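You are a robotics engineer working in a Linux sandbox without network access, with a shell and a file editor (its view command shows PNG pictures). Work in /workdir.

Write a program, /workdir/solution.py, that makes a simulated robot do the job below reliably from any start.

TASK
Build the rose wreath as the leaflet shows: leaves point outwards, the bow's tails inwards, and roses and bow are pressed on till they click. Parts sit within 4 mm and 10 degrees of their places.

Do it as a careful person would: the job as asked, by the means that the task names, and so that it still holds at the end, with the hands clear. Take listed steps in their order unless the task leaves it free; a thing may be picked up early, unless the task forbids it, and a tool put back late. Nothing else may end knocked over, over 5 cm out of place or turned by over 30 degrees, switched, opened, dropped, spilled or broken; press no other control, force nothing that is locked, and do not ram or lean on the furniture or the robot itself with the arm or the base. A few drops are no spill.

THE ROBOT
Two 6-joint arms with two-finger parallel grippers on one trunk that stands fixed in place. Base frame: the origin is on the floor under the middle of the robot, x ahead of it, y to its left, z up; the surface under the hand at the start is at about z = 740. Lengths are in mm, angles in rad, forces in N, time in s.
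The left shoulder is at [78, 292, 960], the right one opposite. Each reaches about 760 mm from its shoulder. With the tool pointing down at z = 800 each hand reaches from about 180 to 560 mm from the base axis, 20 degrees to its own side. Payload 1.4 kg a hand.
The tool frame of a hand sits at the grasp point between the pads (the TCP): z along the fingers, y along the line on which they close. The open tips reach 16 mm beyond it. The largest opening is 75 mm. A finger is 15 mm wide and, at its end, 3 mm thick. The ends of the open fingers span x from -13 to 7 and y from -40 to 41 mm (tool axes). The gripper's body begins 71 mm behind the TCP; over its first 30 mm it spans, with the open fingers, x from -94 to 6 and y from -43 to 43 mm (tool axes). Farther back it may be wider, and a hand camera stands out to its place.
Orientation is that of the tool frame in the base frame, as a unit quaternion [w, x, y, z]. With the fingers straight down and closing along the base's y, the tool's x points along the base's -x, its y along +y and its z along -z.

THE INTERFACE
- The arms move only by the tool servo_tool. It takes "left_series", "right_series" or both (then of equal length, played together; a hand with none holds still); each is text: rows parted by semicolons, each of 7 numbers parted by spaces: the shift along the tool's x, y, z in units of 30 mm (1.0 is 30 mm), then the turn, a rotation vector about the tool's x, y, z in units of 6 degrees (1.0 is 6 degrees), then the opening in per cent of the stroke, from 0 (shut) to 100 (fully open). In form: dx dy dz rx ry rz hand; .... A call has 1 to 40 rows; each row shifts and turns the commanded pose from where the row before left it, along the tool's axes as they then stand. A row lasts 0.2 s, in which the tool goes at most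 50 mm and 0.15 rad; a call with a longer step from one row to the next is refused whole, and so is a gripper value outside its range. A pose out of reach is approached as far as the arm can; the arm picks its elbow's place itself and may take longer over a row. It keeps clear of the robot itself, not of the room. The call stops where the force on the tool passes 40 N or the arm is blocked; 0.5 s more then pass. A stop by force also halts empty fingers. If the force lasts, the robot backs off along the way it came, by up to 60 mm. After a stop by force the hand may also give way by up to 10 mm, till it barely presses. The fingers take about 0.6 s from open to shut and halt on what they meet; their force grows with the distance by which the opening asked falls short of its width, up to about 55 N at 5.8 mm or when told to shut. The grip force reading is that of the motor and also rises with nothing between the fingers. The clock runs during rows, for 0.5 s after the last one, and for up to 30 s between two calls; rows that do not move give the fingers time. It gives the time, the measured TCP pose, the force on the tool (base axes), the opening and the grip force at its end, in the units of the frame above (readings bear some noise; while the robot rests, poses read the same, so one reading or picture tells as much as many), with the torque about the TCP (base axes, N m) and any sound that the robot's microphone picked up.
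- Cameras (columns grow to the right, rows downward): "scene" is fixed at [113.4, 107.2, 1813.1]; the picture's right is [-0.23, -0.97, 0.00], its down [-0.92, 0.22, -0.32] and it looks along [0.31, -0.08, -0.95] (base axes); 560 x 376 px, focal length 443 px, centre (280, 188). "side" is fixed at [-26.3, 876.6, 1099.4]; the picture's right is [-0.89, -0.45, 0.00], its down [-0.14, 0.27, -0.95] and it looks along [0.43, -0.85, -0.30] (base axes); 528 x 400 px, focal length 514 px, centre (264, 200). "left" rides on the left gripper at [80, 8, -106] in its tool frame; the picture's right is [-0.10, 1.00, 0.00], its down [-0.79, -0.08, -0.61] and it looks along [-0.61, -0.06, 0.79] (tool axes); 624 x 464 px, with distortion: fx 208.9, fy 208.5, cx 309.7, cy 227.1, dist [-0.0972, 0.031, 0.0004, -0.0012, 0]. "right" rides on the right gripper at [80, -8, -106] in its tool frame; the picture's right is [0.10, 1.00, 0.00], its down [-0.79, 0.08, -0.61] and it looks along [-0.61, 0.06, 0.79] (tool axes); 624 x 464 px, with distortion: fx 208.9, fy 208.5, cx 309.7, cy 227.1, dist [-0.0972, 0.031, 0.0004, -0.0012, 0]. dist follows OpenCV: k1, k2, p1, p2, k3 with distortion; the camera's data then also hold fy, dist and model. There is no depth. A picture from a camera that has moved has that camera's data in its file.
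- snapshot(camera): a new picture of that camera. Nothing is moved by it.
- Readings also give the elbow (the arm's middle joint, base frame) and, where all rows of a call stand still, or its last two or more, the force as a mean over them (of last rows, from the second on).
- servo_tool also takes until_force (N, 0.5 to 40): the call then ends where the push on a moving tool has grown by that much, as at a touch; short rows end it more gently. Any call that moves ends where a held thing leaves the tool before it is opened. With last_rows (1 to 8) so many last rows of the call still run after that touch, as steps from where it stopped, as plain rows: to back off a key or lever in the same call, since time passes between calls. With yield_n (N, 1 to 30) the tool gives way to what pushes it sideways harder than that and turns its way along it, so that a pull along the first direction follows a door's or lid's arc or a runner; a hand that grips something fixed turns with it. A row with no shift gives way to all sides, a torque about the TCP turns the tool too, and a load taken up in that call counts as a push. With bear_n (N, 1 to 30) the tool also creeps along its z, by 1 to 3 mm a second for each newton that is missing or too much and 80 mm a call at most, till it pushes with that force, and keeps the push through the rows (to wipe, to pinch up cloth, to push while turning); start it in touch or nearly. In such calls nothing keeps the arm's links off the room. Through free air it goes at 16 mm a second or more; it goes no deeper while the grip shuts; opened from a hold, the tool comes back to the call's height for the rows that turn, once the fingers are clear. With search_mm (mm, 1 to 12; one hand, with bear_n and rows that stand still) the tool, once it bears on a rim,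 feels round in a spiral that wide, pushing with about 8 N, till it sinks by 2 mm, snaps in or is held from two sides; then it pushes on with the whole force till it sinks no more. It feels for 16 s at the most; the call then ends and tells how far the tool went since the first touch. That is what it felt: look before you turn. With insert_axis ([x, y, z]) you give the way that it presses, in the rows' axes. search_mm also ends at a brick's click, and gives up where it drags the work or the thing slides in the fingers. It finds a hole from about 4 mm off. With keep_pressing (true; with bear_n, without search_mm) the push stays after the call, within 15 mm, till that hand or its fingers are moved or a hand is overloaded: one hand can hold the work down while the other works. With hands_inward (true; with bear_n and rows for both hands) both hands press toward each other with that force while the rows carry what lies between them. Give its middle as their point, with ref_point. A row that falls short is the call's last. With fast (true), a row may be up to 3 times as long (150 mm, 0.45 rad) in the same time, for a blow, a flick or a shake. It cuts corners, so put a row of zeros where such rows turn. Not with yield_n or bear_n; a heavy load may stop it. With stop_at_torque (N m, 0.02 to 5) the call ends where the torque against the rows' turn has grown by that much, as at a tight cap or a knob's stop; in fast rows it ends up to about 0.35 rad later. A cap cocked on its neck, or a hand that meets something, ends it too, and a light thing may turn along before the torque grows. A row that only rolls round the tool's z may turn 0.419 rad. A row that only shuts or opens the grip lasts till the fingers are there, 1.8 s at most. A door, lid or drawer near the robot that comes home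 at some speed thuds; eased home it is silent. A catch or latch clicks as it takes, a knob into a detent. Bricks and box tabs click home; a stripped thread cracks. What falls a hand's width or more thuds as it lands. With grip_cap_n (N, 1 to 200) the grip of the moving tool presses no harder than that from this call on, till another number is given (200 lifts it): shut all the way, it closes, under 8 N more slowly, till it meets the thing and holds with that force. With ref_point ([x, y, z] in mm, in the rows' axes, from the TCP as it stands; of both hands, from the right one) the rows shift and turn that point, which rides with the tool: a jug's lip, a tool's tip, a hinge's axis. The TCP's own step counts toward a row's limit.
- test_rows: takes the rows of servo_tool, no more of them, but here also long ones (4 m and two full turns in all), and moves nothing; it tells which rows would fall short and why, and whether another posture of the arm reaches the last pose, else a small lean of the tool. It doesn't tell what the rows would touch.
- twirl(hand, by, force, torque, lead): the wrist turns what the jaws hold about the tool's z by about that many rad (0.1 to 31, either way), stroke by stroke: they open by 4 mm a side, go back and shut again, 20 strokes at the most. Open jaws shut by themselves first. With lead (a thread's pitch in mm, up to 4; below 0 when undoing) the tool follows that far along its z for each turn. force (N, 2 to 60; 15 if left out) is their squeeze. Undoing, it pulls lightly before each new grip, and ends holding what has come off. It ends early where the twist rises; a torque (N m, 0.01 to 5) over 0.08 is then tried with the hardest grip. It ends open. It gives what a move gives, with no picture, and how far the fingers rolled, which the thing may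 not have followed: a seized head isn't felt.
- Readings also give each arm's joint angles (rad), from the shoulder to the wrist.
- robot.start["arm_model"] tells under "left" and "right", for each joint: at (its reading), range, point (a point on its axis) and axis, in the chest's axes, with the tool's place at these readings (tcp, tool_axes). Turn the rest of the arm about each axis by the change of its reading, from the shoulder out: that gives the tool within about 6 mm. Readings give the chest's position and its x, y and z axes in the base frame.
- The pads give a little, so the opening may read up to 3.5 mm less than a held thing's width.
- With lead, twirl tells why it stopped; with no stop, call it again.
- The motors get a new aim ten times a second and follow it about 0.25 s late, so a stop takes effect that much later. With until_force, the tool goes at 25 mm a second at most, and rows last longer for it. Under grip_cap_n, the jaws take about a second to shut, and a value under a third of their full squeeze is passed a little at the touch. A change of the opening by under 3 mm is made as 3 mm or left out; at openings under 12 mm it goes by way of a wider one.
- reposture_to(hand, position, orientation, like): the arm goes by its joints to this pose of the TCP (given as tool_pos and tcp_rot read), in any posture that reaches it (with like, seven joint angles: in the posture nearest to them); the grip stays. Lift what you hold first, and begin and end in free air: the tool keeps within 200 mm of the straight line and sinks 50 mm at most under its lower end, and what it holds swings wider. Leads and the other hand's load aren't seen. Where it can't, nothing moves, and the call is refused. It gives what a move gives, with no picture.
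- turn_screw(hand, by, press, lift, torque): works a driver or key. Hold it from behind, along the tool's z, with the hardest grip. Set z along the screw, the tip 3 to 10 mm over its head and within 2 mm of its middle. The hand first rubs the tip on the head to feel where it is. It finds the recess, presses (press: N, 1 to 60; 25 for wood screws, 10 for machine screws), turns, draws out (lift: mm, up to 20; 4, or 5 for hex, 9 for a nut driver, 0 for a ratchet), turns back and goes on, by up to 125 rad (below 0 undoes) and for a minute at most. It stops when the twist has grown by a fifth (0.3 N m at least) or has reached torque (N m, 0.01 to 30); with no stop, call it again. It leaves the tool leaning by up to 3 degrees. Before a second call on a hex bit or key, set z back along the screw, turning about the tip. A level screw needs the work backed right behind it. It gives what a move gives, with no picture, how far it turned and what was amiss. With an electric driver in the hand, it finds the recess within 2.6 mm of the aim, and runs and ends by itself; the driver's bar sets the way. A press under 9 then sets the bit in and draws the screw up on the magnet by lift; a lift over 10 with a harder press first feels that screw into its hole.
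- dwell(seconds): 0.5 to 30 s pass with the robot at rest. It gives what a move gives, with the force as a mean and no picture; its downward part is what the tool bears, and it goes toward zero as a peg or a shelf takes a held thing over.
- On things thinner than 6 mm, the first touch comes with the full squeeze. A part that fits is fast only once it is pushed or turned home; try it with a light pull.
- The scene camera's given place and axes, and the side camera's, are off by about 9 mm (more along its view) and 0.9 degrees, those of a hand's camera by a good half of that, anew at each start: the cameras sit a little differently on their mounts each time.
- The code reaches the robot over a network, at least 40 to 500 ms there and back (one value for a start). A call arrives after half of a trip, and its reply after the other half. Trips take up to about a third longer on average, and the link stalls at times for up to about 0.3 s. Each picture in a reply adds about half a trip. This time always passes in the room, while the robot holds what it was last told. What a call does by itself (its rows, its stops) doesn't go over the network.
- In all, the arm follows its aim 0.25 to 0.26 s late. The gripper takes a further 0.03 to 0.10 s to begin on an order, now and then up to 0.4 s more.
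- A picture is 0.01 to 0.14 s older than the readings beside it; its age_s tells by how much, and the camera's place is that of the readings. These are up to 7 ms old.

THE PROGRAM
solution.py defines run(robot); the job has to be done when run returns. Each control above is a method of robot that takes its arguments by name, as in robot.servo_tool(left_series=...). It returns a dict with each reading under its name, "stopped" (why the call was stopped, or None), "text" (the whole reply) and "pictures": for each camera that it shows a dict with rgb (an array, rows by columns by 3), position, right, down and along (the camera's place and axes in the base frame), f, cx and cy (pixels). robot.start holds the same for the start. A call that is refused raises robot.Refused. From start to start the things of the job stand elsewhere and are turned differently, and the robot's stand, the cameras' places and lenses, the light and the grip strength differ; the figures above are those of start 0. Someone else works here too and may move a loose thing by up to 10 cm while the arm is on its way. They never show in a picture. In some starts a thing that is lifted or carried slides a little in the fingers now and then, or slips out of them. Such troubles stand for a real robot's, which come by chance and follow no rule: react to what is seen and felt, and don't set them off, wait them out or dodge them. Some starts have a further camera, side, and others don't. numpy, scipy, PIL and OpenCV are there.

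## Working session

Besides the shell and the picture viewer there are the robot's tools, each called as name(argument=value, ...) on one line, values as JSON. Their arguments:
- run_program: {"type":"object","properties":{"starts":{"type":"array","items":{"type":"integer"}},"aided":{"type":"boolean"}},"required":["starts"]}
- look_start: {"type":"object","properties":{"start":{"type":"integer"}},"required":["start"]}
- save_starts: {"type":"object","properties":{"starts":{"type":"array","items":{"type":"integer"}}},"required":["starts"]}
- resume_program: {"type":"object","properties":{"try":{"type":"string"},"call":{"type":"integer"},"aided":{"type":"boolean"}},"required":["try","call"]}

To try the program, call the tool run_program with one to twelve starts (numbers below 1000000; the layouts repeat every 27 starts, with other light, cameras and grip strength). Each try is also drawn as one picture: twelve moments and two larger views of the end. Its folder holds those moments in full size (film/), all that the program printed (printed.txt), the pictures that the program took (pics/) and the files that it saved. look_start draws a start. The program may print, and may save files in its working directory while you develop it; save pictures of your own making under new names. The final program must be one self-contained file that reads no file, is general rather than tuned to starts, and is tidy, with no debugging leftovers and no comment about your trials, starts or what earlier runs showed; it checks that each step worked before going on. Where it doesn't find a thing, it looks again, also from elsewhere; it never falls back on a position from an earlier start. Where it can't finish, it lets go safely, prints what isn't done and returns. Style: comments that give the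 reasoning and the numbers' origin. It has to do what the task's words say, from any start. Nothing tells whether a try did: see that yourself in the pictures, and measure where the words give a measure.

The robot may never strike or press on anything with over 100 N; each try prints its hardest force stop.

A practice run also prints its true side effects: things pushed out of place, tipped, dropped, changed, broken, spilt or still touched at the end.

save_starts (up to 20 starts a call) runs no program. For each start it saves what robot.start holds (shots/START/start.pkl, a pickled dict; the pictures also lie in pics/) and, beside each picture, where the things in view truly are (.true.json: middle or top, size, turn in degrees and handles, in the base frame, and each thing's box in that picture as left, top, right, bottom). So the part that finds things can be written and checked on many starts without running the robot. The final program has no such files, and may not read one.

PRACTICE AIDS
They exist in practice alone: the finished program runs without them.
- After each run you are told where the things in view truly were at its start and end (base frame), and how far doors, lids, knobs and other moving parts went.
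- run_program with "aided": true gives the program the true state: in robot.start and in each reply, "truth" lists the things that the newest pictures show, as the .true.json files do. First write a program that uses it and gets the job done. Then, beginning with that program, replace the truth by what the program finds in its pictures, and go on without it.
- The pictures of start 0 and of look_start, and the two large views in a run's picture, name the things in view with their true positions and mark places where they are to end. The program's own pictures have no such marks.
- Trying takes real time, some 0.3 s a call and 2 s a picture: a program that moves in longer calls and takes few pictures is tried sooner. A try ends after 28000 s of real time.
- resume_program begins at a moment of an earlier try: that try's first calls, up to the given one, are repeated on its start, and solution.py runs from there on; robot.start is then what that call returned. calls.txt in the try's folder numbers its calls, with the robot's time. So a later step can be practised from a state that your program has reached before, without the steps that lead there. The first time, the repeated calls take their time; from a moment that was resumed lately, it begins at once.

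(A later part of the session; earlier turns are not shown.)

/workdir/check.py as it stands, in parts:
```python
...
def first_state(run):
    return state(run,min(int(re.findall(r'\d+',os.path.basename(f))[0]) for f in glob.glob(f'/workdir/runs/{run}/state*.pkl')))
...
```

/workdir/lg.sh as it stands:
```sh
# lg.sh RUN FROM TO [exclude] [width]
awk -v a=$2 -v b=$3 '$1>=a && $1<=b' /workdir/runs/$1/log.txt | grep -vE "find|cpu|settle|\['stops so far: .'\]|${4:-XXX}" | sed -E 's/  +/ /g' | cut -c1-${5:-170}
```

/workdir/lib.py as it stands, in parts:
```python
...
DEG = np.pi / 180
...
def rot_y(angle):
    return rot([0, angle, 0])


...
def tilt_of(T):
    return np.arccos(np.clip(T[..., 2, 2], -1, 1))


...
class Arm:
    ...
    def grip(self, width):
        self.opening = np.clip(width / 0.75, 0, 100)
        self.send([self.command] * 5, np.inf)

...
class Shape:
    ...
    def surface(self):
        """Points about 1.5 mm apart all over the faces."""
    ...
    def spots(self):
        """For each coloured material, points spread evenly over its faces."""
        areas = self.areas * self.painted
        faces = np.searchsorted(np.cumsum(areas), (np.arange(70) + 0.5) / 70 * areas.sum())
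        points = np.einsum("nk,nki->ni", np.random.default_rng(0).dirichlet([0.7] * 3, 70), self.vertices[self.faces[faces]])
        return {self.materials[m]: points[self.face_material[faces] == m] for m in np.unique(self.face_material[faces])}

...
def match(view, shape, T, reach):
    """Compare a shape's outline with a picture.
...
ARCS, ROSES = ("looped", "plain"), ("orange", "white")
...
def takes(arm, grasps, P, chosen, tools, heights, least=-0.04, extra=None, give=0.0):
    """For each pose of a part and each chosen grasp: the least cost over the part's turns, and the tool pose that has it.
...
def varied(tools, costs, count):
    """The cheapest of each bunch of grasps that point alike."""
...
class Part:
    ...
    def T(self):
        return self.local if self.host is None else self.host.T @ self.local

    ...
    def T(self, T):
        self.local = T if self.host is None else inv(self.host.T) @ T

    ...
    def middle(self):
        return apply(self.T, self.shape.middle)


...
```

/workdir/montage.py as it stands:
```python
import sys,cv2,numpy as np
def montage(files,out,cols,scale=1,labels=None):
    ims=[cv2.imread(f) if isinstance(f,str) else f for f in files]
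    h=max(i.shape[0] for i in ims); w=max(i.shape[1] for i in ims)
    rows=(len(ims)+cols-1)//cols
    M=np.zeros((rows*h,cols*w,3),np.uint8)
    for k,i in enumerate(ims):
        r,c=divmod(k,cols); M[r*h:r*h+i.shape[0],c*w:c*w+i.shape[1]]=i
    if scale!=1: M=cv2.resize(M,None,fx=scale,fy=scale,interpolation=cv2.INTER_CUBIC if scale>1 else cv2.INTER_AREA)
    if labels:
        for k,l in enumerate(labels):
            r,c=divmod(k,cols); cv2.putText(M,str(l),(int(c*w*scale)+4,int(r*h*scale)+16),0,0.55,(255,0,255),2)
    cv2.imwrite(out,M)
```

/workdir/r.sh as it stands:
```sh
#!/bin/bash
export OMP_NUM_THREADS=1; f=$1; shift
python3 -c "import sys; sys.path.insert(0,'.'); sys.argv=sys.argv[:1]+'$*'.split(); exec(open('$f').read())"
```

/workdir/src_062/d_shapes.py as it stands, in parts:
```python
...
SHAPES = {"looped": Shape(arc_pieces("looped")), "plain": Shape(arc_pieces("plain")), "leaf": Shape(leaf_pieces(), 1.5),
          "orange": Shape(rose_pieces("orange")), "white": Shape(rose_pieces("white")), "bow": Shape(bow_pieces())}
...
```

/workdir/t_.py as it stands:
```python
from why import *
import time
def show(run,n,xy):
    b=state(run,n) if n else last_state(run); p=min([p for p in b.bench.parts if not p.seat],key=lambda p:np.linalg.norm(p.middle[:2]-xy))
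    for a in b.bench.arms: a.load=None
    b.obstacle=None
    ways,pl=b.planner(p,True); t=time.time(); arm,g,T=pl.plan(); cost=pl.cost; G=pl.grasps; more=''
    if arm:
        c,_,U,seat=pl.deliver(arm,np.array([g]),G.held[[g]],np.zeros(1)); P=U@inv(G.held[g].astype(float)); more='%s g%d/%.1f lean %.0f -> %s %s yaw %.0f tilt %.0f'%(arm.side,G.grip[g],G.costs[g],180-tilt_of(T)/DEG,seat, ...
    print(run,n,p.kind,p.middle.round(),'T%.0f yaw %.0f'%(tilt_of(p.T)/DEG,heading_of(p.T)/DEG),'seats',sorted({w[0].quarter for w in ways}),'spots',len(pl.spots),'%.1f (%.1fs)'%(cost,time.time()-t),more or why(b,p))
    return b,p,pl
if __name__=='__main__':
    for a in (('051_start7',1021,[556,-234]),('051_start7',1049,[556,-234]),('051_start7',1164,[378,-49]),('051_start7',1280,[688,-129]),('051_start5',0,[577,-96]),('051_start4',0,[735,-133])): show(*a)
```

View /workdir/tmp/a.png

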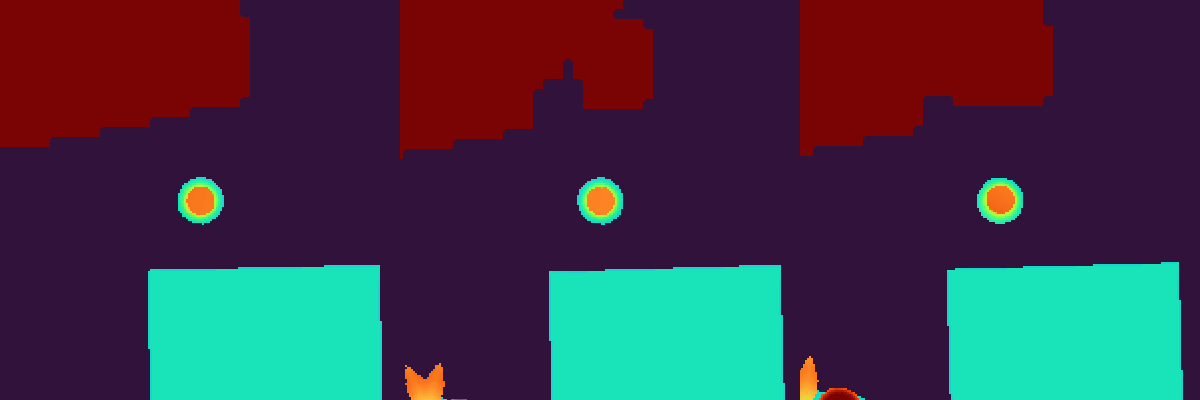

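```bash
cd /workdir && export OMP_NUM_THREADS=1 && grep -n "RESTS" src/fa_find.py | head -5; sed -n '/^RESTS/,/^$/p' src/fa_find.py; cat > tmp/q.py <<'E'
from t_ import *
for run,n in (('062_start120',1012),('059_start93',1253),('056_start12',1072)):
    b,p,pl=show(run,n,[735,-230]); G=pl.grasps
    P,c=pl.releases; print(' releases',len(P),np.unique((tilt_of(x)/DEG).round() for x in P) if 0 else sorted({int(round(tilt_of(x)/DEG)) for x in P}), c.min()); print(pl.spots.round(1).tolist())
    arm=b.bench.arms[1]
    for low,high in ((0,.7),(.7,2.4),(2.4,9)):
        chosen=np.flatnonzero((G.costs>=low)&(G.costs<high))
        (costs,),(T,)=takes(arm,G,p.T[None],chosen,G.tools[chosen],pl.heights)
        spent=costs+G.costs[chosen]; good=varied(G.tools[chosen],spent,250)
        if not len(good): print('  none'); continue
        nums=chosen[good]
        cs,TT=takes(arm,G,P,nums,G.held[nums],pl.heights,0.03)
        ok=np.isfinite(cs)
        print('  ',low,len(good),'deliverable',ok.any(0).sum(),'of 36:',ok[:,varied(G.held[nums],spent[good],36)].any(0).sum(), 'best',(cs+c[:,None]+spent[good]).min())
        for i in np.flatnonzero(ok.any(0))[:6]: print('       g',G.grip[nums[i]],'%.1f'%G.costs[nums[i]],'lean %.0f'%(180-tilt_of(T[good[i]])/DEG),'n',ok[:,i].sum(), G.held[nums[i]][:3,2].round(2), G.held[nums[i]][:3,0].round(2))
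E
./r.sh tmp/q.py
```

```text
8:RESTS = {"looped": [(0, 0)], "plain": [(0, 0)], "bow": [(0, 0)], "leaf": [(0, 34), (0, 34), (0, 0), (61, 1), (-61, 1), (0, -167)],
87:    tilts = at_height(rng.choice(RESTS[kinds[0]], count) * DEG, 0)
RESTS = {"looped": [(0, 0)], "plain": [(0, 0)], "bow": [(0, 0)], "leaf": [(0, 34), (0, 34), (0, 0), (61, 1), (-61, 1), (0, -167)],
         **dict.fromkeys(ROSES, [(0, 0), (0, 64), (0, 180)])}

062_start120 1012 white [ 735. -232.  757.] T179 yaw 95 seats [2] spots 14 inf (0.8s) r g0 730/12/18 0.6; r g1 385/261/276 1.1
 releases 910 [0, 18, 46, 64, 65, 82] 3.66259994869704
[[633.2, 73.0, 0.5], [573.2, -71.0, 0.5], [501.2, -119.0, 0.5], [621.2, 1.0, 0.5], [489.2, 277.0, 0.5], [393.2, -131.0, 0.5], [441.2, 325.0, 0.6], [669.2, 133.0, 0.6], [561.2, 301.0, 0.7], [645.2, -71.0, 0.7], [693.2, 37.0, 0.7], [513.2, 349.0, 0.7], [693.2, 205.0, 0.7], [705.2, -35.0, 0.8]]
   0 2 deliverable 0 of 36: 0 best inf
   0.7 6 deliverable 0 of 36: 0 best inf
   2.4 78 deliverable 0 of 36: 0 best inf
059_start93 1253 white [ 737. -228.  757.] T180 yaw -29 seats [2] spots 14 20.8 (0.7s) right g1/1.1 lean 53 -> None [ 494. -274.  773.] yaw -30 tilt 82
 releases 910 [0, 18, 46, 64, 65, 82] 4.06171659478716
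[[501.5, -261.1, 0.5], [645.5, -33.1, 0.5], [621.5, 38.9, 0.5], [573.5, 98.9, 0.5], [645.5, -105.1, 0.5], [573.5, -237.1, 0.5], [465.5, -321.1, 0.6], [693.5, 14.9, 0.7], [705.5, -69.1, 0.7], [549.5, -309.1, 0.7], [657.5, 98.9, 0.7], [717.5, -141.1, 0.7], [525.5, 230.9, 0.8], [453.5, 254.9, 0.8]]
  none
   0.7 4 deliverable 4 of 36: 4 best 20.79073740852108
       g 1 1.1 lean 53 n 6 [-0.    0.79  0.61] [ 0.   -0.61  0.79]
       g 1 1.1 lean 53 n 6 [ 0.   -0.79  0.61] [-0.    0.61  0.79]
       g 1 1.4 lean 53 n 6 [ 0.   -0.79  0.61] [-0.    0.61  0.79]
       g 1 1.4 lean 53 n 6 [-0.    0.79  0.61] [ 0.   -0.61  0.79]
   2.4 83 deliverable 43 of 36: 5 best 22.712211966115674
       g 1 3.0 lean 53 n 6 [-0.    0.79  0.61] [ 0.   -0.61  0.79]
       g 1 3.1 lean 53 n 6 [ 0.   -0.79  0.61] [-0.    0.61  0.79]
       g 1 3.0 lean 53 n 6 [ 0.   -0.79  0.61] [-0.    0.61  0.79]
       g 1 3.1 lean 53 n 6 [-0.    0.79  0.61] [ 0.   -0.61  0.79]
       g 1 3.0 lean 52 n 6 [ 0.   -0.79  0.61] [-0.    0.61  0.79]
       g 1 3.1 lean 52 n 6 [-0.    0.79  0.61] [ 0.   -0.61  0.79]
056_start12 1072 white [ 735. -228.  758.] T177 yaw -153 seats [2] spots 14 21.1 (0.7s) right g1/1.1 lean 50 -> None [ 470. -273.  773.] yaw -30 tilt 82
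 releases 910 [0, 18, 46, 64, 65, 82] 4.058257541492395
[[645.8, -103.9, 0.5], [477.8, -259.9, 0.5], [585.8, 100.1, 0.5], [645.8, 4.1, 0.5], [549.8, -235.9, 0.5], [693.8, -55.9, 0.6], [657.8, 76.1, 0.6], [525.8, -307.9, 0.7], [609.8, -271.9, 0.7], [717.8, -127.9, 0.7], [465.8, -343.9, 0.7], [477.8, 244.1, 0.7], [549.8, 232.1, 0.8], [681.8, 148.1, 0.8]]
  none
   0.7 4 deliverable 4 of 36: 4 best 21.067473702930812
       g 1 1.1 lean 50 n 10 [-0.    0.79  0.61] [ 0.   -0.61  0.79]
       g 1 1.1 lean 50 n 10 [ 0.   -0.79  0.61] [-0.    0.61  0.79]
       g 1 1.4 lean 50 n 10 [ 0.   -0.79  0.61] [-0.    0.61  0.79]
       g 1 1.4 lean 50 n 10 [-0.    0.79  0.61] [ 0.   -0.61  0.79]
   2.4 68 deliverable 68 of 36: 7 best 22.924103613196444
       g 1 3.0 lean 51 n 10 [-0.    0.79  0.61] [ 0.   -0.61  0.79]
       g 1 3.0 lean 51 n 10 [ 0.   -0.79  0.61] [-0.    0.61  0.79]
       g 1 3.0 lean 52 n 10 [-0.    0.79  0.61] [ 0.   -0.61  0.79]
       g 1 3.0 lean 52 n 10 [ 0.   -0.79  0.61] [-0.    0.61  0.79]
       g 1 3.0 lean 51 n 10 [ 0.   -0.79  0.61] [-0.    0.61  0.79]
       g 1 3.1 lean 51 n 10 [-0.    0.79  0.61] [ 0.   -0.61  0.79]
```

```bash
cd /workdir && export OMP_NUM_THREADS=1 && sed -n '/def rose/,/^def [a-z]*(/p' src/d_shapes.py | head -40; cat > tmp/q.py <<'E'
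from t_ import *
S=SHAPES['white']; print(S.middle,S.size)
for com in (14,16,18):
  print(com,[ (t,round(float(com*np.cos(t*DEG)-(S.surface@rot_y(t*DEG).T)[:,2].min()),1)) for t in range(0,181,10)])
E
./r.sh tmp/q.py; for r in 056_start12 059_start93; do ./log.sh $r "look|FETCH white|plan" 170 | grep -A4 "tilt 82"; done
```

```text
def rose_pieces(colour):
    """The frame is at the mouth of the socket, z up through the flower."""
    profile = ((12.9, 7.6), (17.0, 15), (22.5, 19.3), (17.9, 27), (12.3, 30))
    return [prism("green", circle(13.1, 0, 20), circle(13.1, 7.6, 20)), prism(colour, *(circle(r, z, 20) for r, z in profile))]


def bow_pieces():
    """The frame is at the mouth of the socket, z up, the tails towards -x."""
    knot = [(-6.8, 8), (-9.7, 18), (-6.8, 27), (0, 28), (6.8, 27), (9.7, 18), (6.8, 8)]
    loop = [(3, 16.8), (24.9, 8.4), (29.3, 11.1), (31.3, 16.5), (29.3, 22.7), (24.9, 25.8)]
    tail = [(-5.6, 2.9, 13.7, 4.6), (-18.4, 9.3, 13.6, 5.8), (-32.2, 16.2, 9.6, 7.3), (-46, 23, 13, 8.7)]
    pieces = [prism("red", circle(12.9, 0, 20), circle(12.9, 8, 20)), prism("red", *([[x, y, z] for x, z in knot] for y in (-7, 7)))]
    for side in (-1, 1):
        pieces.append(prism("red", *([[k * (3.4 + 0.276 * y), side * y, z] for y, z in loop] for k in (-1, 1))))
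        pieces.append(sheet("red", [[[x + 0.42 * k * w, side * (y + 0.92 * k * w), z] for k in (-1, 1)] for x, y, z, w in tail]))
    return pieces


SHAPES = {"looped": Shape(arc_pieces("looped")), "plain": Shape(arc_pieces("plain")), "leaf": Shape(leaf_pieces(), 1.5),
          "orange": Shape(rose_pieces("orange")), "white": Shape(rose_pieces("white")), "bow": Shape(bow_pieces())}
BOARD = Shape([block("grey", [*-BOARD_HALF, 0], [*BOARD_HALF, BOARD_TOP - TABLE])], spacing=6)


@functools.lru_cache
def dressed(kind, roses):
[ 0.  0. 15.] 18.536542703991376
14 [(0, 14.0), (10, 16.1), (20, 17.6), (30, 18.7), (40, 19.1), (50, 19.0), (60, 18.3), (70, 19.3), (80, 21.2), (90, 22.5), (100, 23.1), (110, 23.0), (120, 22.1), (130, 22.1), (140, 21.5), (150, 20.2), (160, 19.2), (170, 17.9), (180, 16.0)]
16 [(0, 16.0), (10, 18.0), (20, 19.5), (30, 20.4), (40, 20.7), (50, 20.3), (60, 19.3), (70, 20.0), (80, 21.6), (90, 22.5), (100, 22.7), (110, 22.3), (120, 21.1), (130, 20.8), (140, 19.9), (150, 18.5), (160, 17.4), (170, 15.9), (180, 14.0)]
18 [(0, 18.0), (10, 20.0), (20, 21.4), (30, 22.1), (40, 22.2), (50, 21.6), (60, 20.3), (70, 20.7), (80, 21.9), (90, 22.5), (100, 22.4), (110, 21.6), (120, 20.1), (130, 19.5), (140, 18.4), (150, 16.7), (160, 15.5), (170, 14.0), (180, 12.0)]
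1093 FETCH white [ 480.1 -258.7 776.9] tilt 82
1098 plan 7.1 right grip 0 cost 0.6 lean 29 room 0.28 at [ 480.1 -255.8 775.5]
1125 FETCH white [ 479.9 -259.7 775.5] tilt 18
1135 plan 0.7 right grip 0 cost 0.0 lean 30 room 0.38 at [ 473.9 -258.3 768.8]
1207 plan 5.3 right grip 1 cost 0.6 lean 38 room 0.28 at [431.6 159.9 753.3]
1284 FETCH white [ 465.2 -319.1 775. ] tilt 82
1289 plan 5.6 right grip 0 cost 2.0 lean 40 room 0.27 at [ 462.3 -314.2 776.3]
1451 plan 5.3 right grip 1 cost 0.6 lean 37 room 0.28 at [432.2 158. 753.3]
1476 plan 0.5 right grip 0 cost 0.5 lean 0 room 0.43 at [ 489.1 -269.5 768.3]
```

```bash
cd /workdir && export OMP_NUM_THREADS=1 && cat truth.py | head -20; cat > tmp/q.py <<'E'
from t_ import *
for run in ('062_start120','059_start93','056_start12'):
    b=first_state(run)
    print(run,[(p.kind,p.middle.round().tolist()) for p in b.bench.parts if p.kind in ROSES])
E
./r.sh tmp/q.py; ls shots | head -40 | tr '\n' ' '
```

```text
import json,glob,sys
def things(s):
    out=[]
    for f in sorted(glob.glob(f'/workdir/shots/{s}/pics/000_*.true.json')):
        for t in json.load(open(f))['things']:
            if not any(t['name']==o['name'] and t['centre']==o['centre'] for o in out): out.append(t)
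    return out
if __name__=='__main__':
    for s in map(int,sys.argv[1:]):
        print(s)
        for t in sorted(things(s),key=lambda t:t['name']): print('  ',t['name'],t['centre'],t['yaw'],t['tilt'],{k:v for k,v in t.items() if k not in('name','centre','yaw','tilt','box','size','foot_top_z')} or '')
062_start120 [('orange', [479.0, -471.0, 756.0]), ('orange', [509.0, -298.0, 769.0]), ('orange', [373.0, -248.0, 757.0]), ('white', [735.0, -232.0, 757.0]), ('white', [556.0, -446.0, 756.0]), ('white', [700.0, -380.0, 756.0])]
059_start93 [('orange', [374.0, -248.0, 757.0]), ('orange', [510.0, -297.0, 769.0]), ('orange', [481.0, -470.0, 756.0]), ('white', [737.0, -228.0, 757.0]), ('white', [701.0, -378.0, 755.0]), ('white', [556.0, -444.0, 755.0])]
056_start12 [('orange', [374.0, -247.0, 757.0]), ('orange', [510.0, -295.0, 769.0]), ('orange', [481.0, -468.0, 754.0]), ('white', [703.0, -376.0, 753.0]), ('white', [556.0, -443.0, 757.0]), ('white', [735.0, -228.0, 758.0])]
0 1 10 11 12 13 14 15 16 17 18 19 2 20 21 22 23 24 25 26 27 3 31 4 5 54 6 7 8 9 
```

```bash
cd /workdir && ./lg.sh 062_start125 470 492 "xxx" 200 | head -30; sed -n '476,490p' runs/062_start125/calls.txt | cut -c1-330; grep -h ASIDE runs/062_*/log.txt | cut -c1-120
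```

```text
 470 plan 1.9 left grip 0 cost 0.1 lean 27 room 0.04 at [ 467.4 -106.8 758.4]
 474 before [ 1.2 -0.3 0.8] [155.] [199.] 0.95
 488 !! ['stopped in row 3 (left hand): the force on the tool passed its limit at 40 N (the readings are from after the stop); the commanded pose is now the measured one']
 488 SETBACK stopped in row 3 (left hand): the force on the tool passed its limit at 40 N (the readings are from after the stop); the commanded pose is now the measured one
 488 FETCH leaf [ 468.5 -107.1 759.2] tilt 3
476 1041.3 s servo_tool
477 1042.9 s servo_tool
478 1044.6 s servo_tool
479 1046.3 s servo_tool
480 1048.0 s servo_tool
481 1049.7 s servo_tool
482 1051.3 s servo_tool
483 1053.0 s servo_tool
484 1054.7 s servo_tool
485 1056.4 s servo_tool
486 1058.7 s servo_tool
487 1060.3 s servo_tool
488 1061.7 s servo_tool
489 1064.9 s servo_tool
490 1070.8 s servo_tool
1140   ASIDE 2.4 true by leaves 2.9 by yaw 2.7
1182   ASIDE 0.6 true by leaves 1.3 by yaw 1.1
1070   ASIDE 2.1 true by leaves 3.9 by yaw 2.1
1105   ASIDE 1.9 true by leaves 2.9 by yaw 1.1
1143   ASIDE 0.4 true by leaves 0.9 by yaw -0.9
1188   ASIDE -1.6 true by leaves -0.5 by yaw -1.5
1224   ASIDE -0.9 true by leaves 0.5 by yaw -0.5
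1105   ASIDE 2.0 true by leaves 3.9 by yaw 5.1
1149   ASIDE 0.9 true by leaves 2.9 by yaw 1.4
1025   ASIDE -0.8 true by leaves -1.1 by yaw -0.2
1166   ASIDE 2.1 true by leaves 3.6 by yaw 2.4
1205   ASIDE -0.7 true by leaves 0.0 by yaw 0.2
1145   ASIDE 1.5 true by leaves 3.0 by yaw 1.4
1182   ASIDE 1.0 true by leaves -0.6 by yaw -0.3
1177   ASIDE 0.3 true by leaves 0.0 by yaw 0.6
1155   ASIDE 1.4 true by leaves 1.3 by yaw 2.3
1159   ASIDE 1.4 true by leaves 2.8 by yaw 3.0
```

```bash
cd /workdir && grep -n "" runs/062_start125/log.txt | sed -n '/ 470   plan/,/ 488 FETCH/p' | cut -c1-200 | head -30; cat exps/dev.py | head -120
```

```text
215: 470   plan 1.9 left grip 0 cost 0.1 lean 27 room 0.04 at [ 467.4 -106.8  758.4]
216: 474     before [ 1.2 -0.3  0.8] [155.] [199.] 0.95
217: 481       settle [  2.  -0.  27. -18.  -3.  -0.] [  4.  13.  29. -14.  -6.  -5.] [-5.1  5.8  0.1]
218: 482       settle [  2.  -1. -26.   2.  -4.  -1.] [ 4. 11. -3. -7. -7. -6.] [-0.9  0.8 -0.1]
219: 483       settle [ 2.  2. 22. -3. -3. -1.] [  5.  17.  23. -11.  -6.  -6.] [-4.8  5.9  0.3]
220: 484       settle [  2.   1. -10.   1.  -3.  -1.] [ 6. 16.  5. -3. -5. -6.] [-1.5  1.8  0.3]
221: 488   !! ['stopped in row 3 (left hand): the force on the tool passed its limit at 40 N (the readings are from after the stop); the commanded pose is now the measured one']
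222: 488 SETBACK stopped in row 3 (left hand): the force on the tool passed its limit at 40 N (the readings are from after the stop); the commanded pose is now the measured one
223: 488 --- cpu 111 real 931 mem 403
224: 488 FETCH leaf [ 468.5 -107.1  759.2] tilt 3
import pickle,time,os,json,traceback,resource
np.set_printoptions(precision=1,suppress=True,linewidth=250)
class Counted:
    def __init__(s,r,n=0): s.r,s.n,s.start,s.Refused,s.truth=r,n,r.start,r.Refused,r.start.get('truth')
    def __getattr__(s,name):
        f=getattr(s.r,name)
        def g(**k):
            s.n+=1; r=f(**k)
            if r.get('truth'): s.truth=r['truth']
            odd=[l for l in r['text'].split('\n') if l and not re.match(r'clock|chest|stops so far|.* joints allow a turn|(left|right)_(tool_pos|tcp_rot|ft_force|ft_torque|width|grip_force|joint angles|elbow|mean force):',l)]
            if odd and name!='snapshot': say('  !!',str(odd)[:300])
            return r
        return g
ROBOT=None
def say(*a):
    with open('log.txt','a') as f: print('%4d'%ROBOT.n,*a,file=f)
def note(b,view,reply): view.picture['call']=ROBOT.n; view.picture['cam']=view.arm.side
def mark(views,tag,*items):
    with open('marks.pkl','ab') as f:
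        for v in views:
            if 'call' in v.picture: pickle.dump(dict(call=v.picture['call'],cam=v.picture['cam'],T=v.T,hidden=cv2.imencode('.png',v.hidden)[1],wood=v.wood,board=v.board,tag=tag,items=[i for i in items if i[0]]),f)
class Pk(pickle.Pickler):
    def persistent_id(s,o):
        if o is ROBOT: return 'robot'
        if isinstance(o,Shape): return 'S'+next(k for k in SHAPES if SHAPES[k] is o)
        if isinstance(o,type) and o.__module__==__name__: return 'C'+o.__name__
class Un(pickle.Unpickler):
    def persistent_load(s,p): return ROBOT if p=='robot' else SHAPES[p[1:]] if p[0]=='S' else globals()[p[1:]]
def checkpoint(b):
    import gzip
    b.bench.ground.grown={}
    with gzip.open('state%d.pkl'%ROBOT.n,'wb',1) as f: Pk(f).dump(b)
    say('--- cpu %.0f real %.0f mem %d'%(time.process_time(),time.time()-T0,resource.getrusage(0).ru_maxrss/1024))
def restore(path):
    import gzip
    b=Un(gzip.open(path,'rb')).load()
    for p in b.bench.parts: p.__dict__.setdefault('stops',[]); p.__dict__.setdefault('fumbles',0)
    b.bench.__dict__.setdefault('lost',{}); b.__dict__.setdefault('slides',0)
    for a in b.bench.arms:
        b.bench.ground.top[:54]=888
        if a.load: grasps_of(a.load.kind).opening(np.array([a.grasp]))
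    return b
T0=time.time(); RESUME=None; STOP=None
def run(robot):
    global ROBOT
    cv2.setNumThreads(1)
    ROBOT=Counted(robot,RESUME[1] if RESUME else 0)
    try:
        if RESUME: b=restore('/workdir/runs/%s/state%d.pkl'%RESUME)
        else: b=Builder(ROBOT); b.survey(); say('missing',b.bench.missing())
        if STOP:
            adv=Builder.advance; Builder.advance=lambda s:not STOP(s) and adv(s)
        with contextlib.suppress(Trouble): b.build(); checkpoint(b)
        if not STOP: b.finish(); judge(b)
    except SystemExit: pass
    except Exception: print(traceback.format_exc()[-300:]); say(traceback.format_exc())
def verdict(things):
    """dev: judge the true end state; things = (name, centre, yaw)"""
    get=lambda n:[(np.array(c,float),y) for m,c,y in things if n in m]
    lo,pl,le,ro,bo=get('looped'),get('plain'),get('leaf'),get('rose'),get('bow'); bad=[]
    if [len(x) for x in (lo,pl,le,ro,bo)]!=[1,3,5,6,1]: return 'counts %s'%[len(x) for x in (lo,pl,le,ro,bo)]
    h=lo[0][1]+90; c=lo[0][0][:2]-polar(86.7,h,-1.3); worst=[0,0]
    arcs={0:(c,h)}
    def near(name,items,p,z,yaw):
        q,y=min(items,key=lambda i:np.linalg.norm(i[0][:2]-p)); d=np.linalg.norm(q-np.r_[p,z]); a=0 if yaw is None else abs(wrap((y-yaw)*DEG))/DEG
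        worst[0]=max(worst[0],d); worst[1]=max(worst[1],a)
        if d>3.5 or a>8 or abs(q[2]-z)>1.1: bad.append('%s %.1f/%.0f z%+.0f'%(name,d,a,q[2]-z))
        return q,y
    for k in (1,2,3):
        q,y=near('arc%d'%k,pl,c+polar(69.8,h+90*k,-1.3),751,h+90*k-90); arcs[k]=(q[:2]-polar(69.8,y+90,-1.3),y+90)
    for k,a in ((0,-28.2),(0,28.2),(1,0),(2,0),(3,0)): near('leaf%d'%k,le,arcs[k][0]+polar(109.2,arcs[k][1]+a),759,arcs[k][1]+a)
    for k in (1,2,3):
        for a in (-23.1,23.1): near('rose%d'%k,ro,arcs[k][0]+polar(80,arcs[k][1]+a),770,None)
    near('bow',bo,c+polar(62,h),769,h-90)
    return ('BAD '+', '.join(bad[:5])+' (%d)'%len(bad)) if bad else 'GOOD %.1f mm %.0f deg'%tuple(worst)
FORCED=[]
def shear(robot):
    """dev: the true sideways offset of the last arc, from the looped arc's two leaves"""
    try:
        robot.snapshot(camera='scene'); get=lambda n:[np.array(t['centre'][:2],float) for t in robot.truth if n in t['name']]
        lo=get('looped')[0]; near=lambda n,k,s=1:sorted(get(n),key=lambda p:s*np.linalg.norm(p-lo))[:k]
        a,b=near('leaf s',2); y=unit(a-b); far=near('plain',1,-1)[0]
        y*=np.sign(np.cross(np.r_[lo-far,0],np.r_[y,0])[2]); yaw=[t['yaw'] for t in robot.truth if 'looped' in t['name']][0]
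        return 'true by leaves %.1f by yaw %.1f'%((far-lo)@y-2.6,(far-lo)@polar(1,yaw+180)-2.6)
    except Exception as e: return repr(e)
def judge(b):
    if ROBOT.truth:
        ROBOT.snapshot(camera='scene'); v=verdict([(t['name'],t['centre'],t['yaw']) for t in ROBOT.truth if re.search('arc|leaf s|wreath rose|bow',t['name'])]); say('VERDICT',v); print(v)
```

```bash
cd /workdir && cat src/a_base.py
```

```text
"""Builds the rose wreath in the leaflet's order: four arcs, five leaves, three orange and three white roses, and the bow.

The arms' readings are centimetres off and the fits allow about a millimetre, so everything rests on the hand cameras:
- Pictures of the two grey boards calibrate each arm and its camera, and show where the table is free.
- The parts are found by their colours, and measured by fitting their outlines to the edges in several pictures.
- A planner picks arm, grasp and seat.  A part that lies badly is first put down elsewhere, turned over or pushed.
- While one hand fits a part, the other hand's camera watches.  Arcs and leaves are judged by how deep they have sunk,
  roses and bow by their click, and each of the leaflet's steps is looked over before the next one is begun.
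- Whatever goes wrong raises Trouble; the part is then looked for afresh, and the step is taken up again.

Lengths are in mm, angles in rad and forces in N; a pose is a 4x4 matrix.
"""
import contextlib
import copy
import functools
import itertools
import re

import cv2
import numpy as np
from scipy.linalg import block_diag
from scipy.spatial.distance import cdist
from scipy.spatial.transform import Rotation

def say(*a): pass  #DEV
def mark(*a, **k): pass  #DEV
def note(*a): pass  #DEV
def checkpoint(*a): pass  #DEV
DEG = np.pi / 180
UP = np.array([0.0, 0.0, 1.0])
TABLE, BOARD_TOP = 740.0, 754.0  # the table's height is given, and the boards on it measure 14 mm
RANDOM = np.random.default_rng(0)
TOOL_DOWN = np.diag([-1.0, 1.0, -1.0])  # fingers straight down, closing along the base's y


# ---------------------------------------------------------------- geometry

def rot(vector):
    return cv2.Rodrigues(np.asarray(vector, float))[0]


def rotvec(R):
    return Rotation.from_matrix(R).as_rotvec()


def rot_x(angle):
    return rot([angle, 0, 0])


def rot_y(angle):
    return rot([0, angle, 0])


def rot_z(angle):
    return rot([0, 0, angle])


def pose(R=None, p=(0, 0, 0)):
    T = np.eye(4)
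    if R is not None:
        T[:3, :3] = R
    T[:3, 3] = p
    return T


def inv(T):
    return pose(T[:3, :3].T, -T[:3, :3].T @ T[:3, 3])


def apply(T, points):
    return np.asarray(points, float) @ T[:3, :3].T + T[:3, 3]


def shifted(T, offset):
    return pose(T[:3, :3], T[:3, 3] + offset)


def unit(v):
    return v / np.maximum(np.linalg.norm(v, axis=-1, keepdims=True), 1e-9)


def wrap(angle): return (angle + np.pi) % (2 * np.pi) - np.pi  #DEV
def gap(A, B):
    """Distance and angle between two poses."""
    return np.linalg.norm(A[:3, 3] - B[:3, 3]), np.linalg.norm(rotvec(A[:3, :3].T @ B[:3, :3]))


def nudge(T, move, pivot):
    """Turn a pose about a pivot by move[3:], then shift it by move[:3]."""
    R = rot(move[3:])
    return pose(R, pivot - R @ pivot + move[:3]) @ T


def twist(A, B, pivot):
    """The move that nudges A into B."""
    D = B @ inv(A)
    return np.r_[apply(D, pivot) - pivot, rotvec(D[:3, :3])]


def screws(axes, points, pivot):
    """The moves at a pivot that unit turns about some axes make, as columns."""
    return np.vstack([np.cross(axes, pivot - points).T, np.transpose(axes)])


def freedoms(T, pivot):
    """The moves at a pivot that unit shifts along, and unit turns about, a frame's own axes make."""
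    return np.hstack([np.vstack([T[:3, :3], np.zeros((3, 3))]), screws(T[:3, :3].T, T[:3, 3], pivot)])


def small(move):
    return pose(rot(move[3:]), move[:3])


def heading_of(T):
    return np.arctan2(T[1, 0], T[0, 0])


def tilt_of(T):
    return np.arccos(np.clip(T[..., 2, 2], -1, 1))


def between(A, B, share):
    turn = rot(rotvec(B[:3, :3] @ A[:3, :3].T) * share)
    return pose(turn @ A[:3, :3], A[:3, 3] + share * (B[:3, 3] - A[:3, 3]))


def line(A, B, step):
    """Poses from A (left out) to B, at most a step and 0.12 rad apart."""
    distance, angle = gap(A, B)
    count = int(max(distance / step, angle / 0.12)) + 1
    return np.array([between(A, B, (i + 1) / count) for i in range(count)])


class Kinematics:
    """One arm: a yaw joint, three parallel pitch joints, a sideways wrist joint and a roll."""

    JOINTS = [0, 1, 3, 4, 5, 6]  # the third of the seven readings is always zero
    SQUARE = np.array([0, 0, 1, 1, 1, 0]) * np.pi / 2  # arm straight ahead, tool straight down

    def __init__(self, model, chest):
        self.at = np.array(model["at"])[self.JOINTS]
        self.points = np.array(model["point"])[self.JOINTS] + chest
        self.axes = unit(np.array(model["axis"])[self.JOINTS])
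        self.tool = pose(Rotation.from_matrix(np.array(model["tool_axes"]).T).as_matrix(), np.array(model["tcp"]) + chest)
        self.low, self.high = np.array(model["range"])[self.JOINTS].T
        # Restate the arm in its square posture, in which the inverse has a closed form.
        tool, self.points, axes = self.chain(self.SQUARE)
        self.at, self.axes, self.tool = self.SQUARE, np.round(axes), pose(TOOL_DOWN, tool[:3, 3])
        self.signs = self.axes.sum(1)
        self.foot = self.points[0, :2]
        wrist = np.array([self.points[5, 0], self.foot[1], self.points[4, 2]])
        self.wrist_in_tool = apply(inv(self.tool), wrist)
        plane = np.c_[self.points[1:4, 0] - self.foot[0], self.points[1:4, 2]]
        self.shoulder = plane[0]
        self.links = np.array([plane[1] - plane[0], plane[2] - plane[1], [wrist[0] - self.foot[0], wrist[2]] - plane[2]])

    def chain(self, q):
        """The tool's pose, and a point on and the direction of each joint's axis."""
        T, points, axes = np.eye(4), [], []
        for point, axis, angle in zip(self.points, self.axes, q - self.at):
            points.append(apply(T, point))
            axes.append(T[:3, :3] @ axis)
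            R = rot(axis * angle)
            T = T @ pose(R, point - R @ point)
        return T @ self.tool, np.array(points), np.array(axes)

    def forward(self, q):
        return self.chain(q)[0]

    def jacobian(self, q):
        T, points, axes = self.chain(q)
        return screws(axes, points, T[:3, 3])

    def inverse(self, T):
        """Joint angles for one pose or a stack of them; where it is too short, the arm is stretched out."""
        R, p = T[..., :3, :3], T[..., :3, 3]
        wrist = p + R @ self.wrist_in_tool
        dx, dy = wrist[..., 0] - self.foot[0], wrist[..., 1] - self.foot[1]
        azimuth = np.arctan2(dy, dx)
        c, s = np.cos(azimuth)[..., None], np.sin(azimuth)[..., None]
        M = R @ TOOL_DOWN
        row_x, row_y, row_z = c * M[..., 0, :] + s * M[..., 1, :], c * M[..., 1, :] - s * M[..., 0, :], M[..., 2, :]
        lean = -np.arcsin(np.clip(row_y[..., 2], -1, 1))
        pitch = np.arctan2(row_x[..., 2], row_z[..., 2])
        roll = np.arctan2(row_y[..., 0], row_y[..., 1])
        lengths = np.linalg.norm(self.links, axis=1)
        rests = np.arctan2(self.links[:, 0], self.links[:, 1])
        out = np.hypot(dx, dy) - lengths[2] * np.sin(rests[2] + pitch) - self.shoulder[0]
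        up = wrist[..., 2] - lengths[2] * np.cos(rests[2] + pitch) - self.shoulder[1]
        bend = np.arccos(np.clip((out ** 2 + up ** 2 - lengths[0] ** 2 - lengths[1] ** 2) / (2 * lengths[0] * lengths[1]), -1, 1))
        upper = np.arctan2(out, up) - np.arctan2(lengths[1] * np.sin(bend), lengths[0] + lengths[1] * np.cos(bend))
        first, second = upper - rests[0], bend - rests[1] + rests[0]
        return np.stack([azimuth, first, second, pitch - first - second, lean, roll], -1) * self.signs + self.at

    def margin(self, q):
        """How far the joints are from their stops, and the elbow from 0.3 rad short of stretched out; at -0.1 either is used up."""
        stretched = self.at[2] - np.arctan2(*self.links[1]) + np.arctan2(*self.links[0])
        stops = np.minimum(q - self.low, self.high - q).min(-1)
        return np.minimum(np.minimum(stops, 4 * stops - 0.18), (q[..., 2] - stretched - 0.3) / 2)

    def reaches(self, q):
        return self.margin(q).min() > -0.11
```

```bash
cd /workdir && cat > tmp/q.py <<'E'
import glob,re,collections
rows=[]
for f in sorted(glob.glob('runs/0(5[6-9]|6[0-2])_*/log.txt'.replace('0(5[6-9]|6[0-2])','0[56]?'))):
    run=f.split('/')[1]
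    if int(run[:3])<57: continue
    L=open(f).read().split('\n')
    for i,l in enumerate(L):
        m=re.match(r' *(\d+) +plan [\d.]+ (\w+) grip (\d+) cost ([\d.]+) lean (\d+) room (-?[\d.]+)',l)
        if m:
            n=0;out='?'
            for k in L[i+1:i+60]:
                if 'settle' in k: n+=1
                if 'BRING' in k: out='ok';break
                if 'SETBACK' in k: out=k.split('SETBACK')[1].strip()[:28];break
            rows.append((float(m[6]),float(m[4]),n,out,run,m[1]))
for lo,hi in ((-1,0),(0,.04),(.04,.08),(.08,.12),(.12,.2),(.2,.3),(.3,9)):
    r=[x for x in rows if lo<=x[0]<hi and x[1]<1.5]
    print(lo,hi,len(r),'long settles',sum(x[2]>0 for x in r),dict(collections.Counter(re.sub('(white |orange |plain |looped )','',x[3]) for x in r)))
E
python3 tmp/q.py; grep -l "passed its limit" runs/05[7-9]*/log.txt runs/06*/log.txt | wc -l; grep -H -B3 "SETBACK.*passed its limit" runs/05[7-9]*/log.txt runs/06*/log.txt | grep -v '!!' | cut -c1-150 | head -40
```

```text
-1 0 4 long settles 2 {'the leaf was not gripped wel': 2, 'the left arm fell short': 1, 'ok': 1}
0 0.04 5 long settles 0 {'ok': 5}
0.04 0.08 13 long settles 5 {'ok': 11, 'the leaf was not gripped wel': 1, 'stopped in row 3 (left hand)': 1}
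0.08 0.12 27 long settles 9 {'ok': 26, 'no free way for the left arm': 1}
0.12 0.2 107 long settles 25 {'the leaf may have been moved': 4, 'ok': 99, 'the arc was not grippe': 1, 'no free way for the right ar': 1, 'stopped in row 5 (right hand': 1, 'stopped in row 6 (right hand': 1}
0.2 0.3 427 long settles 69 {'ok': 404, 'no free way for the left arm': 16, 'the arc was not gripp': 2, 'stopped in row 6 (right hand': 1, 'the leaf may have been moved': 1, 'stopped in row 6 (left hand)': 1, 'stopped in row 5 (right hand': 1, 'the rose may have been': 1}
0.3 9 891 long settles 39 {'ok': 874, 'the leaf may have been moved': 6, 'the leaf was not gripped wel': 4, 'the arc may have been ': 3, 'the rose was not grip': 1, 'the bow may have been moved': 1, 'the rose may have been': 1, 'stopped in row 6 (left hand)': 1}
2
runs/057_start44/log.txt- 528   plan 5.5 left grip 0 cost 2.6 lean 10 room 0.02 at [594.2  77.8 739.1]
runs/057_start44/log.txt- 531     before [ 4.4 -1.9  0.6] [149.] [193.] 0.89
runs/057_start44/log.txt: 537 SETBACK stopped in row 4 (left hand): the force on the tool passed its limit at 40 N (the readings are from after the st
--
runs/062_start125/log.txt- 483       settle [ 2.  2. 22. -3. -3. -1.] [  5.  17.  23. -11.  -6.  -6.] [-4.8  5.9  0.3]
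runs/062_start125/log.txt- 484       settle [  2.   1. -10.   1.  -3.  -1.] [ 6. 16.  5. -3. -5. -6.] [-1.5  1.8  0.3]
runs/062_start125/log.txt: 488 SETBACK stopped in row 3 (left hand): the force on the tool passed its limit at 40 N (the readings are from after the s
```

```bash
cd /workdir && grep -H "SETBACK" runs/06[0-2]*/log.txt | grep -v 062_start120 | sed -E 's/.*SETBACK //; s/(white|orange|plain|looped) //' | cut -c1-60 | sort | uniq -c | sort -rn; grep -c "no free way" runs/05[7-9]*/log.txt runs/06*/log.txt | grep -v ":0"
```

```text
     11 no grasp for the leaf
     10 the leaf may have been moved
      6 the leaf was not gripped well
      6 no rose is found
      4 the arc is not where it was
      3 the bow is not where it was
      2 the rose may have been moved
      2 the left arm fell short
      2 the leaf is not where it was
      2 the leaf does not sit in its place
      2 the bow may have been moved
      2 the arc may have been moved
      2 stopped in row 6 (left hand): the held thing left the tool; 
      2 stopped in row 5 (right hand): the held thing left the tool;
      1 the rose was not gripped well
      1 the rose is not where it was
      1 the rose is not seen in the fingers
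      1 the rose does not click on
      1 the leaf does not go into its slot
      1 the arc was not gripped well
      1 stopped in row 6 (right hand): the held thing left the tool;
      1 stopped in row 3 (left hand): the force on the tool passed i
      1 stopped in row 1 (right hand): the held thing left the tool;
      1 no place for the leaf
      1 no free way for the right arm
      1 no free way for the left arm
runs/057_start42/log.txt:1
runs/057_start51/log.txt:17
runs/058_start71/log.txt:1
runs/059_start93/log.txt:1
runs/060_start96/log.txt:1
runs/061_start112/log.txt:1
```

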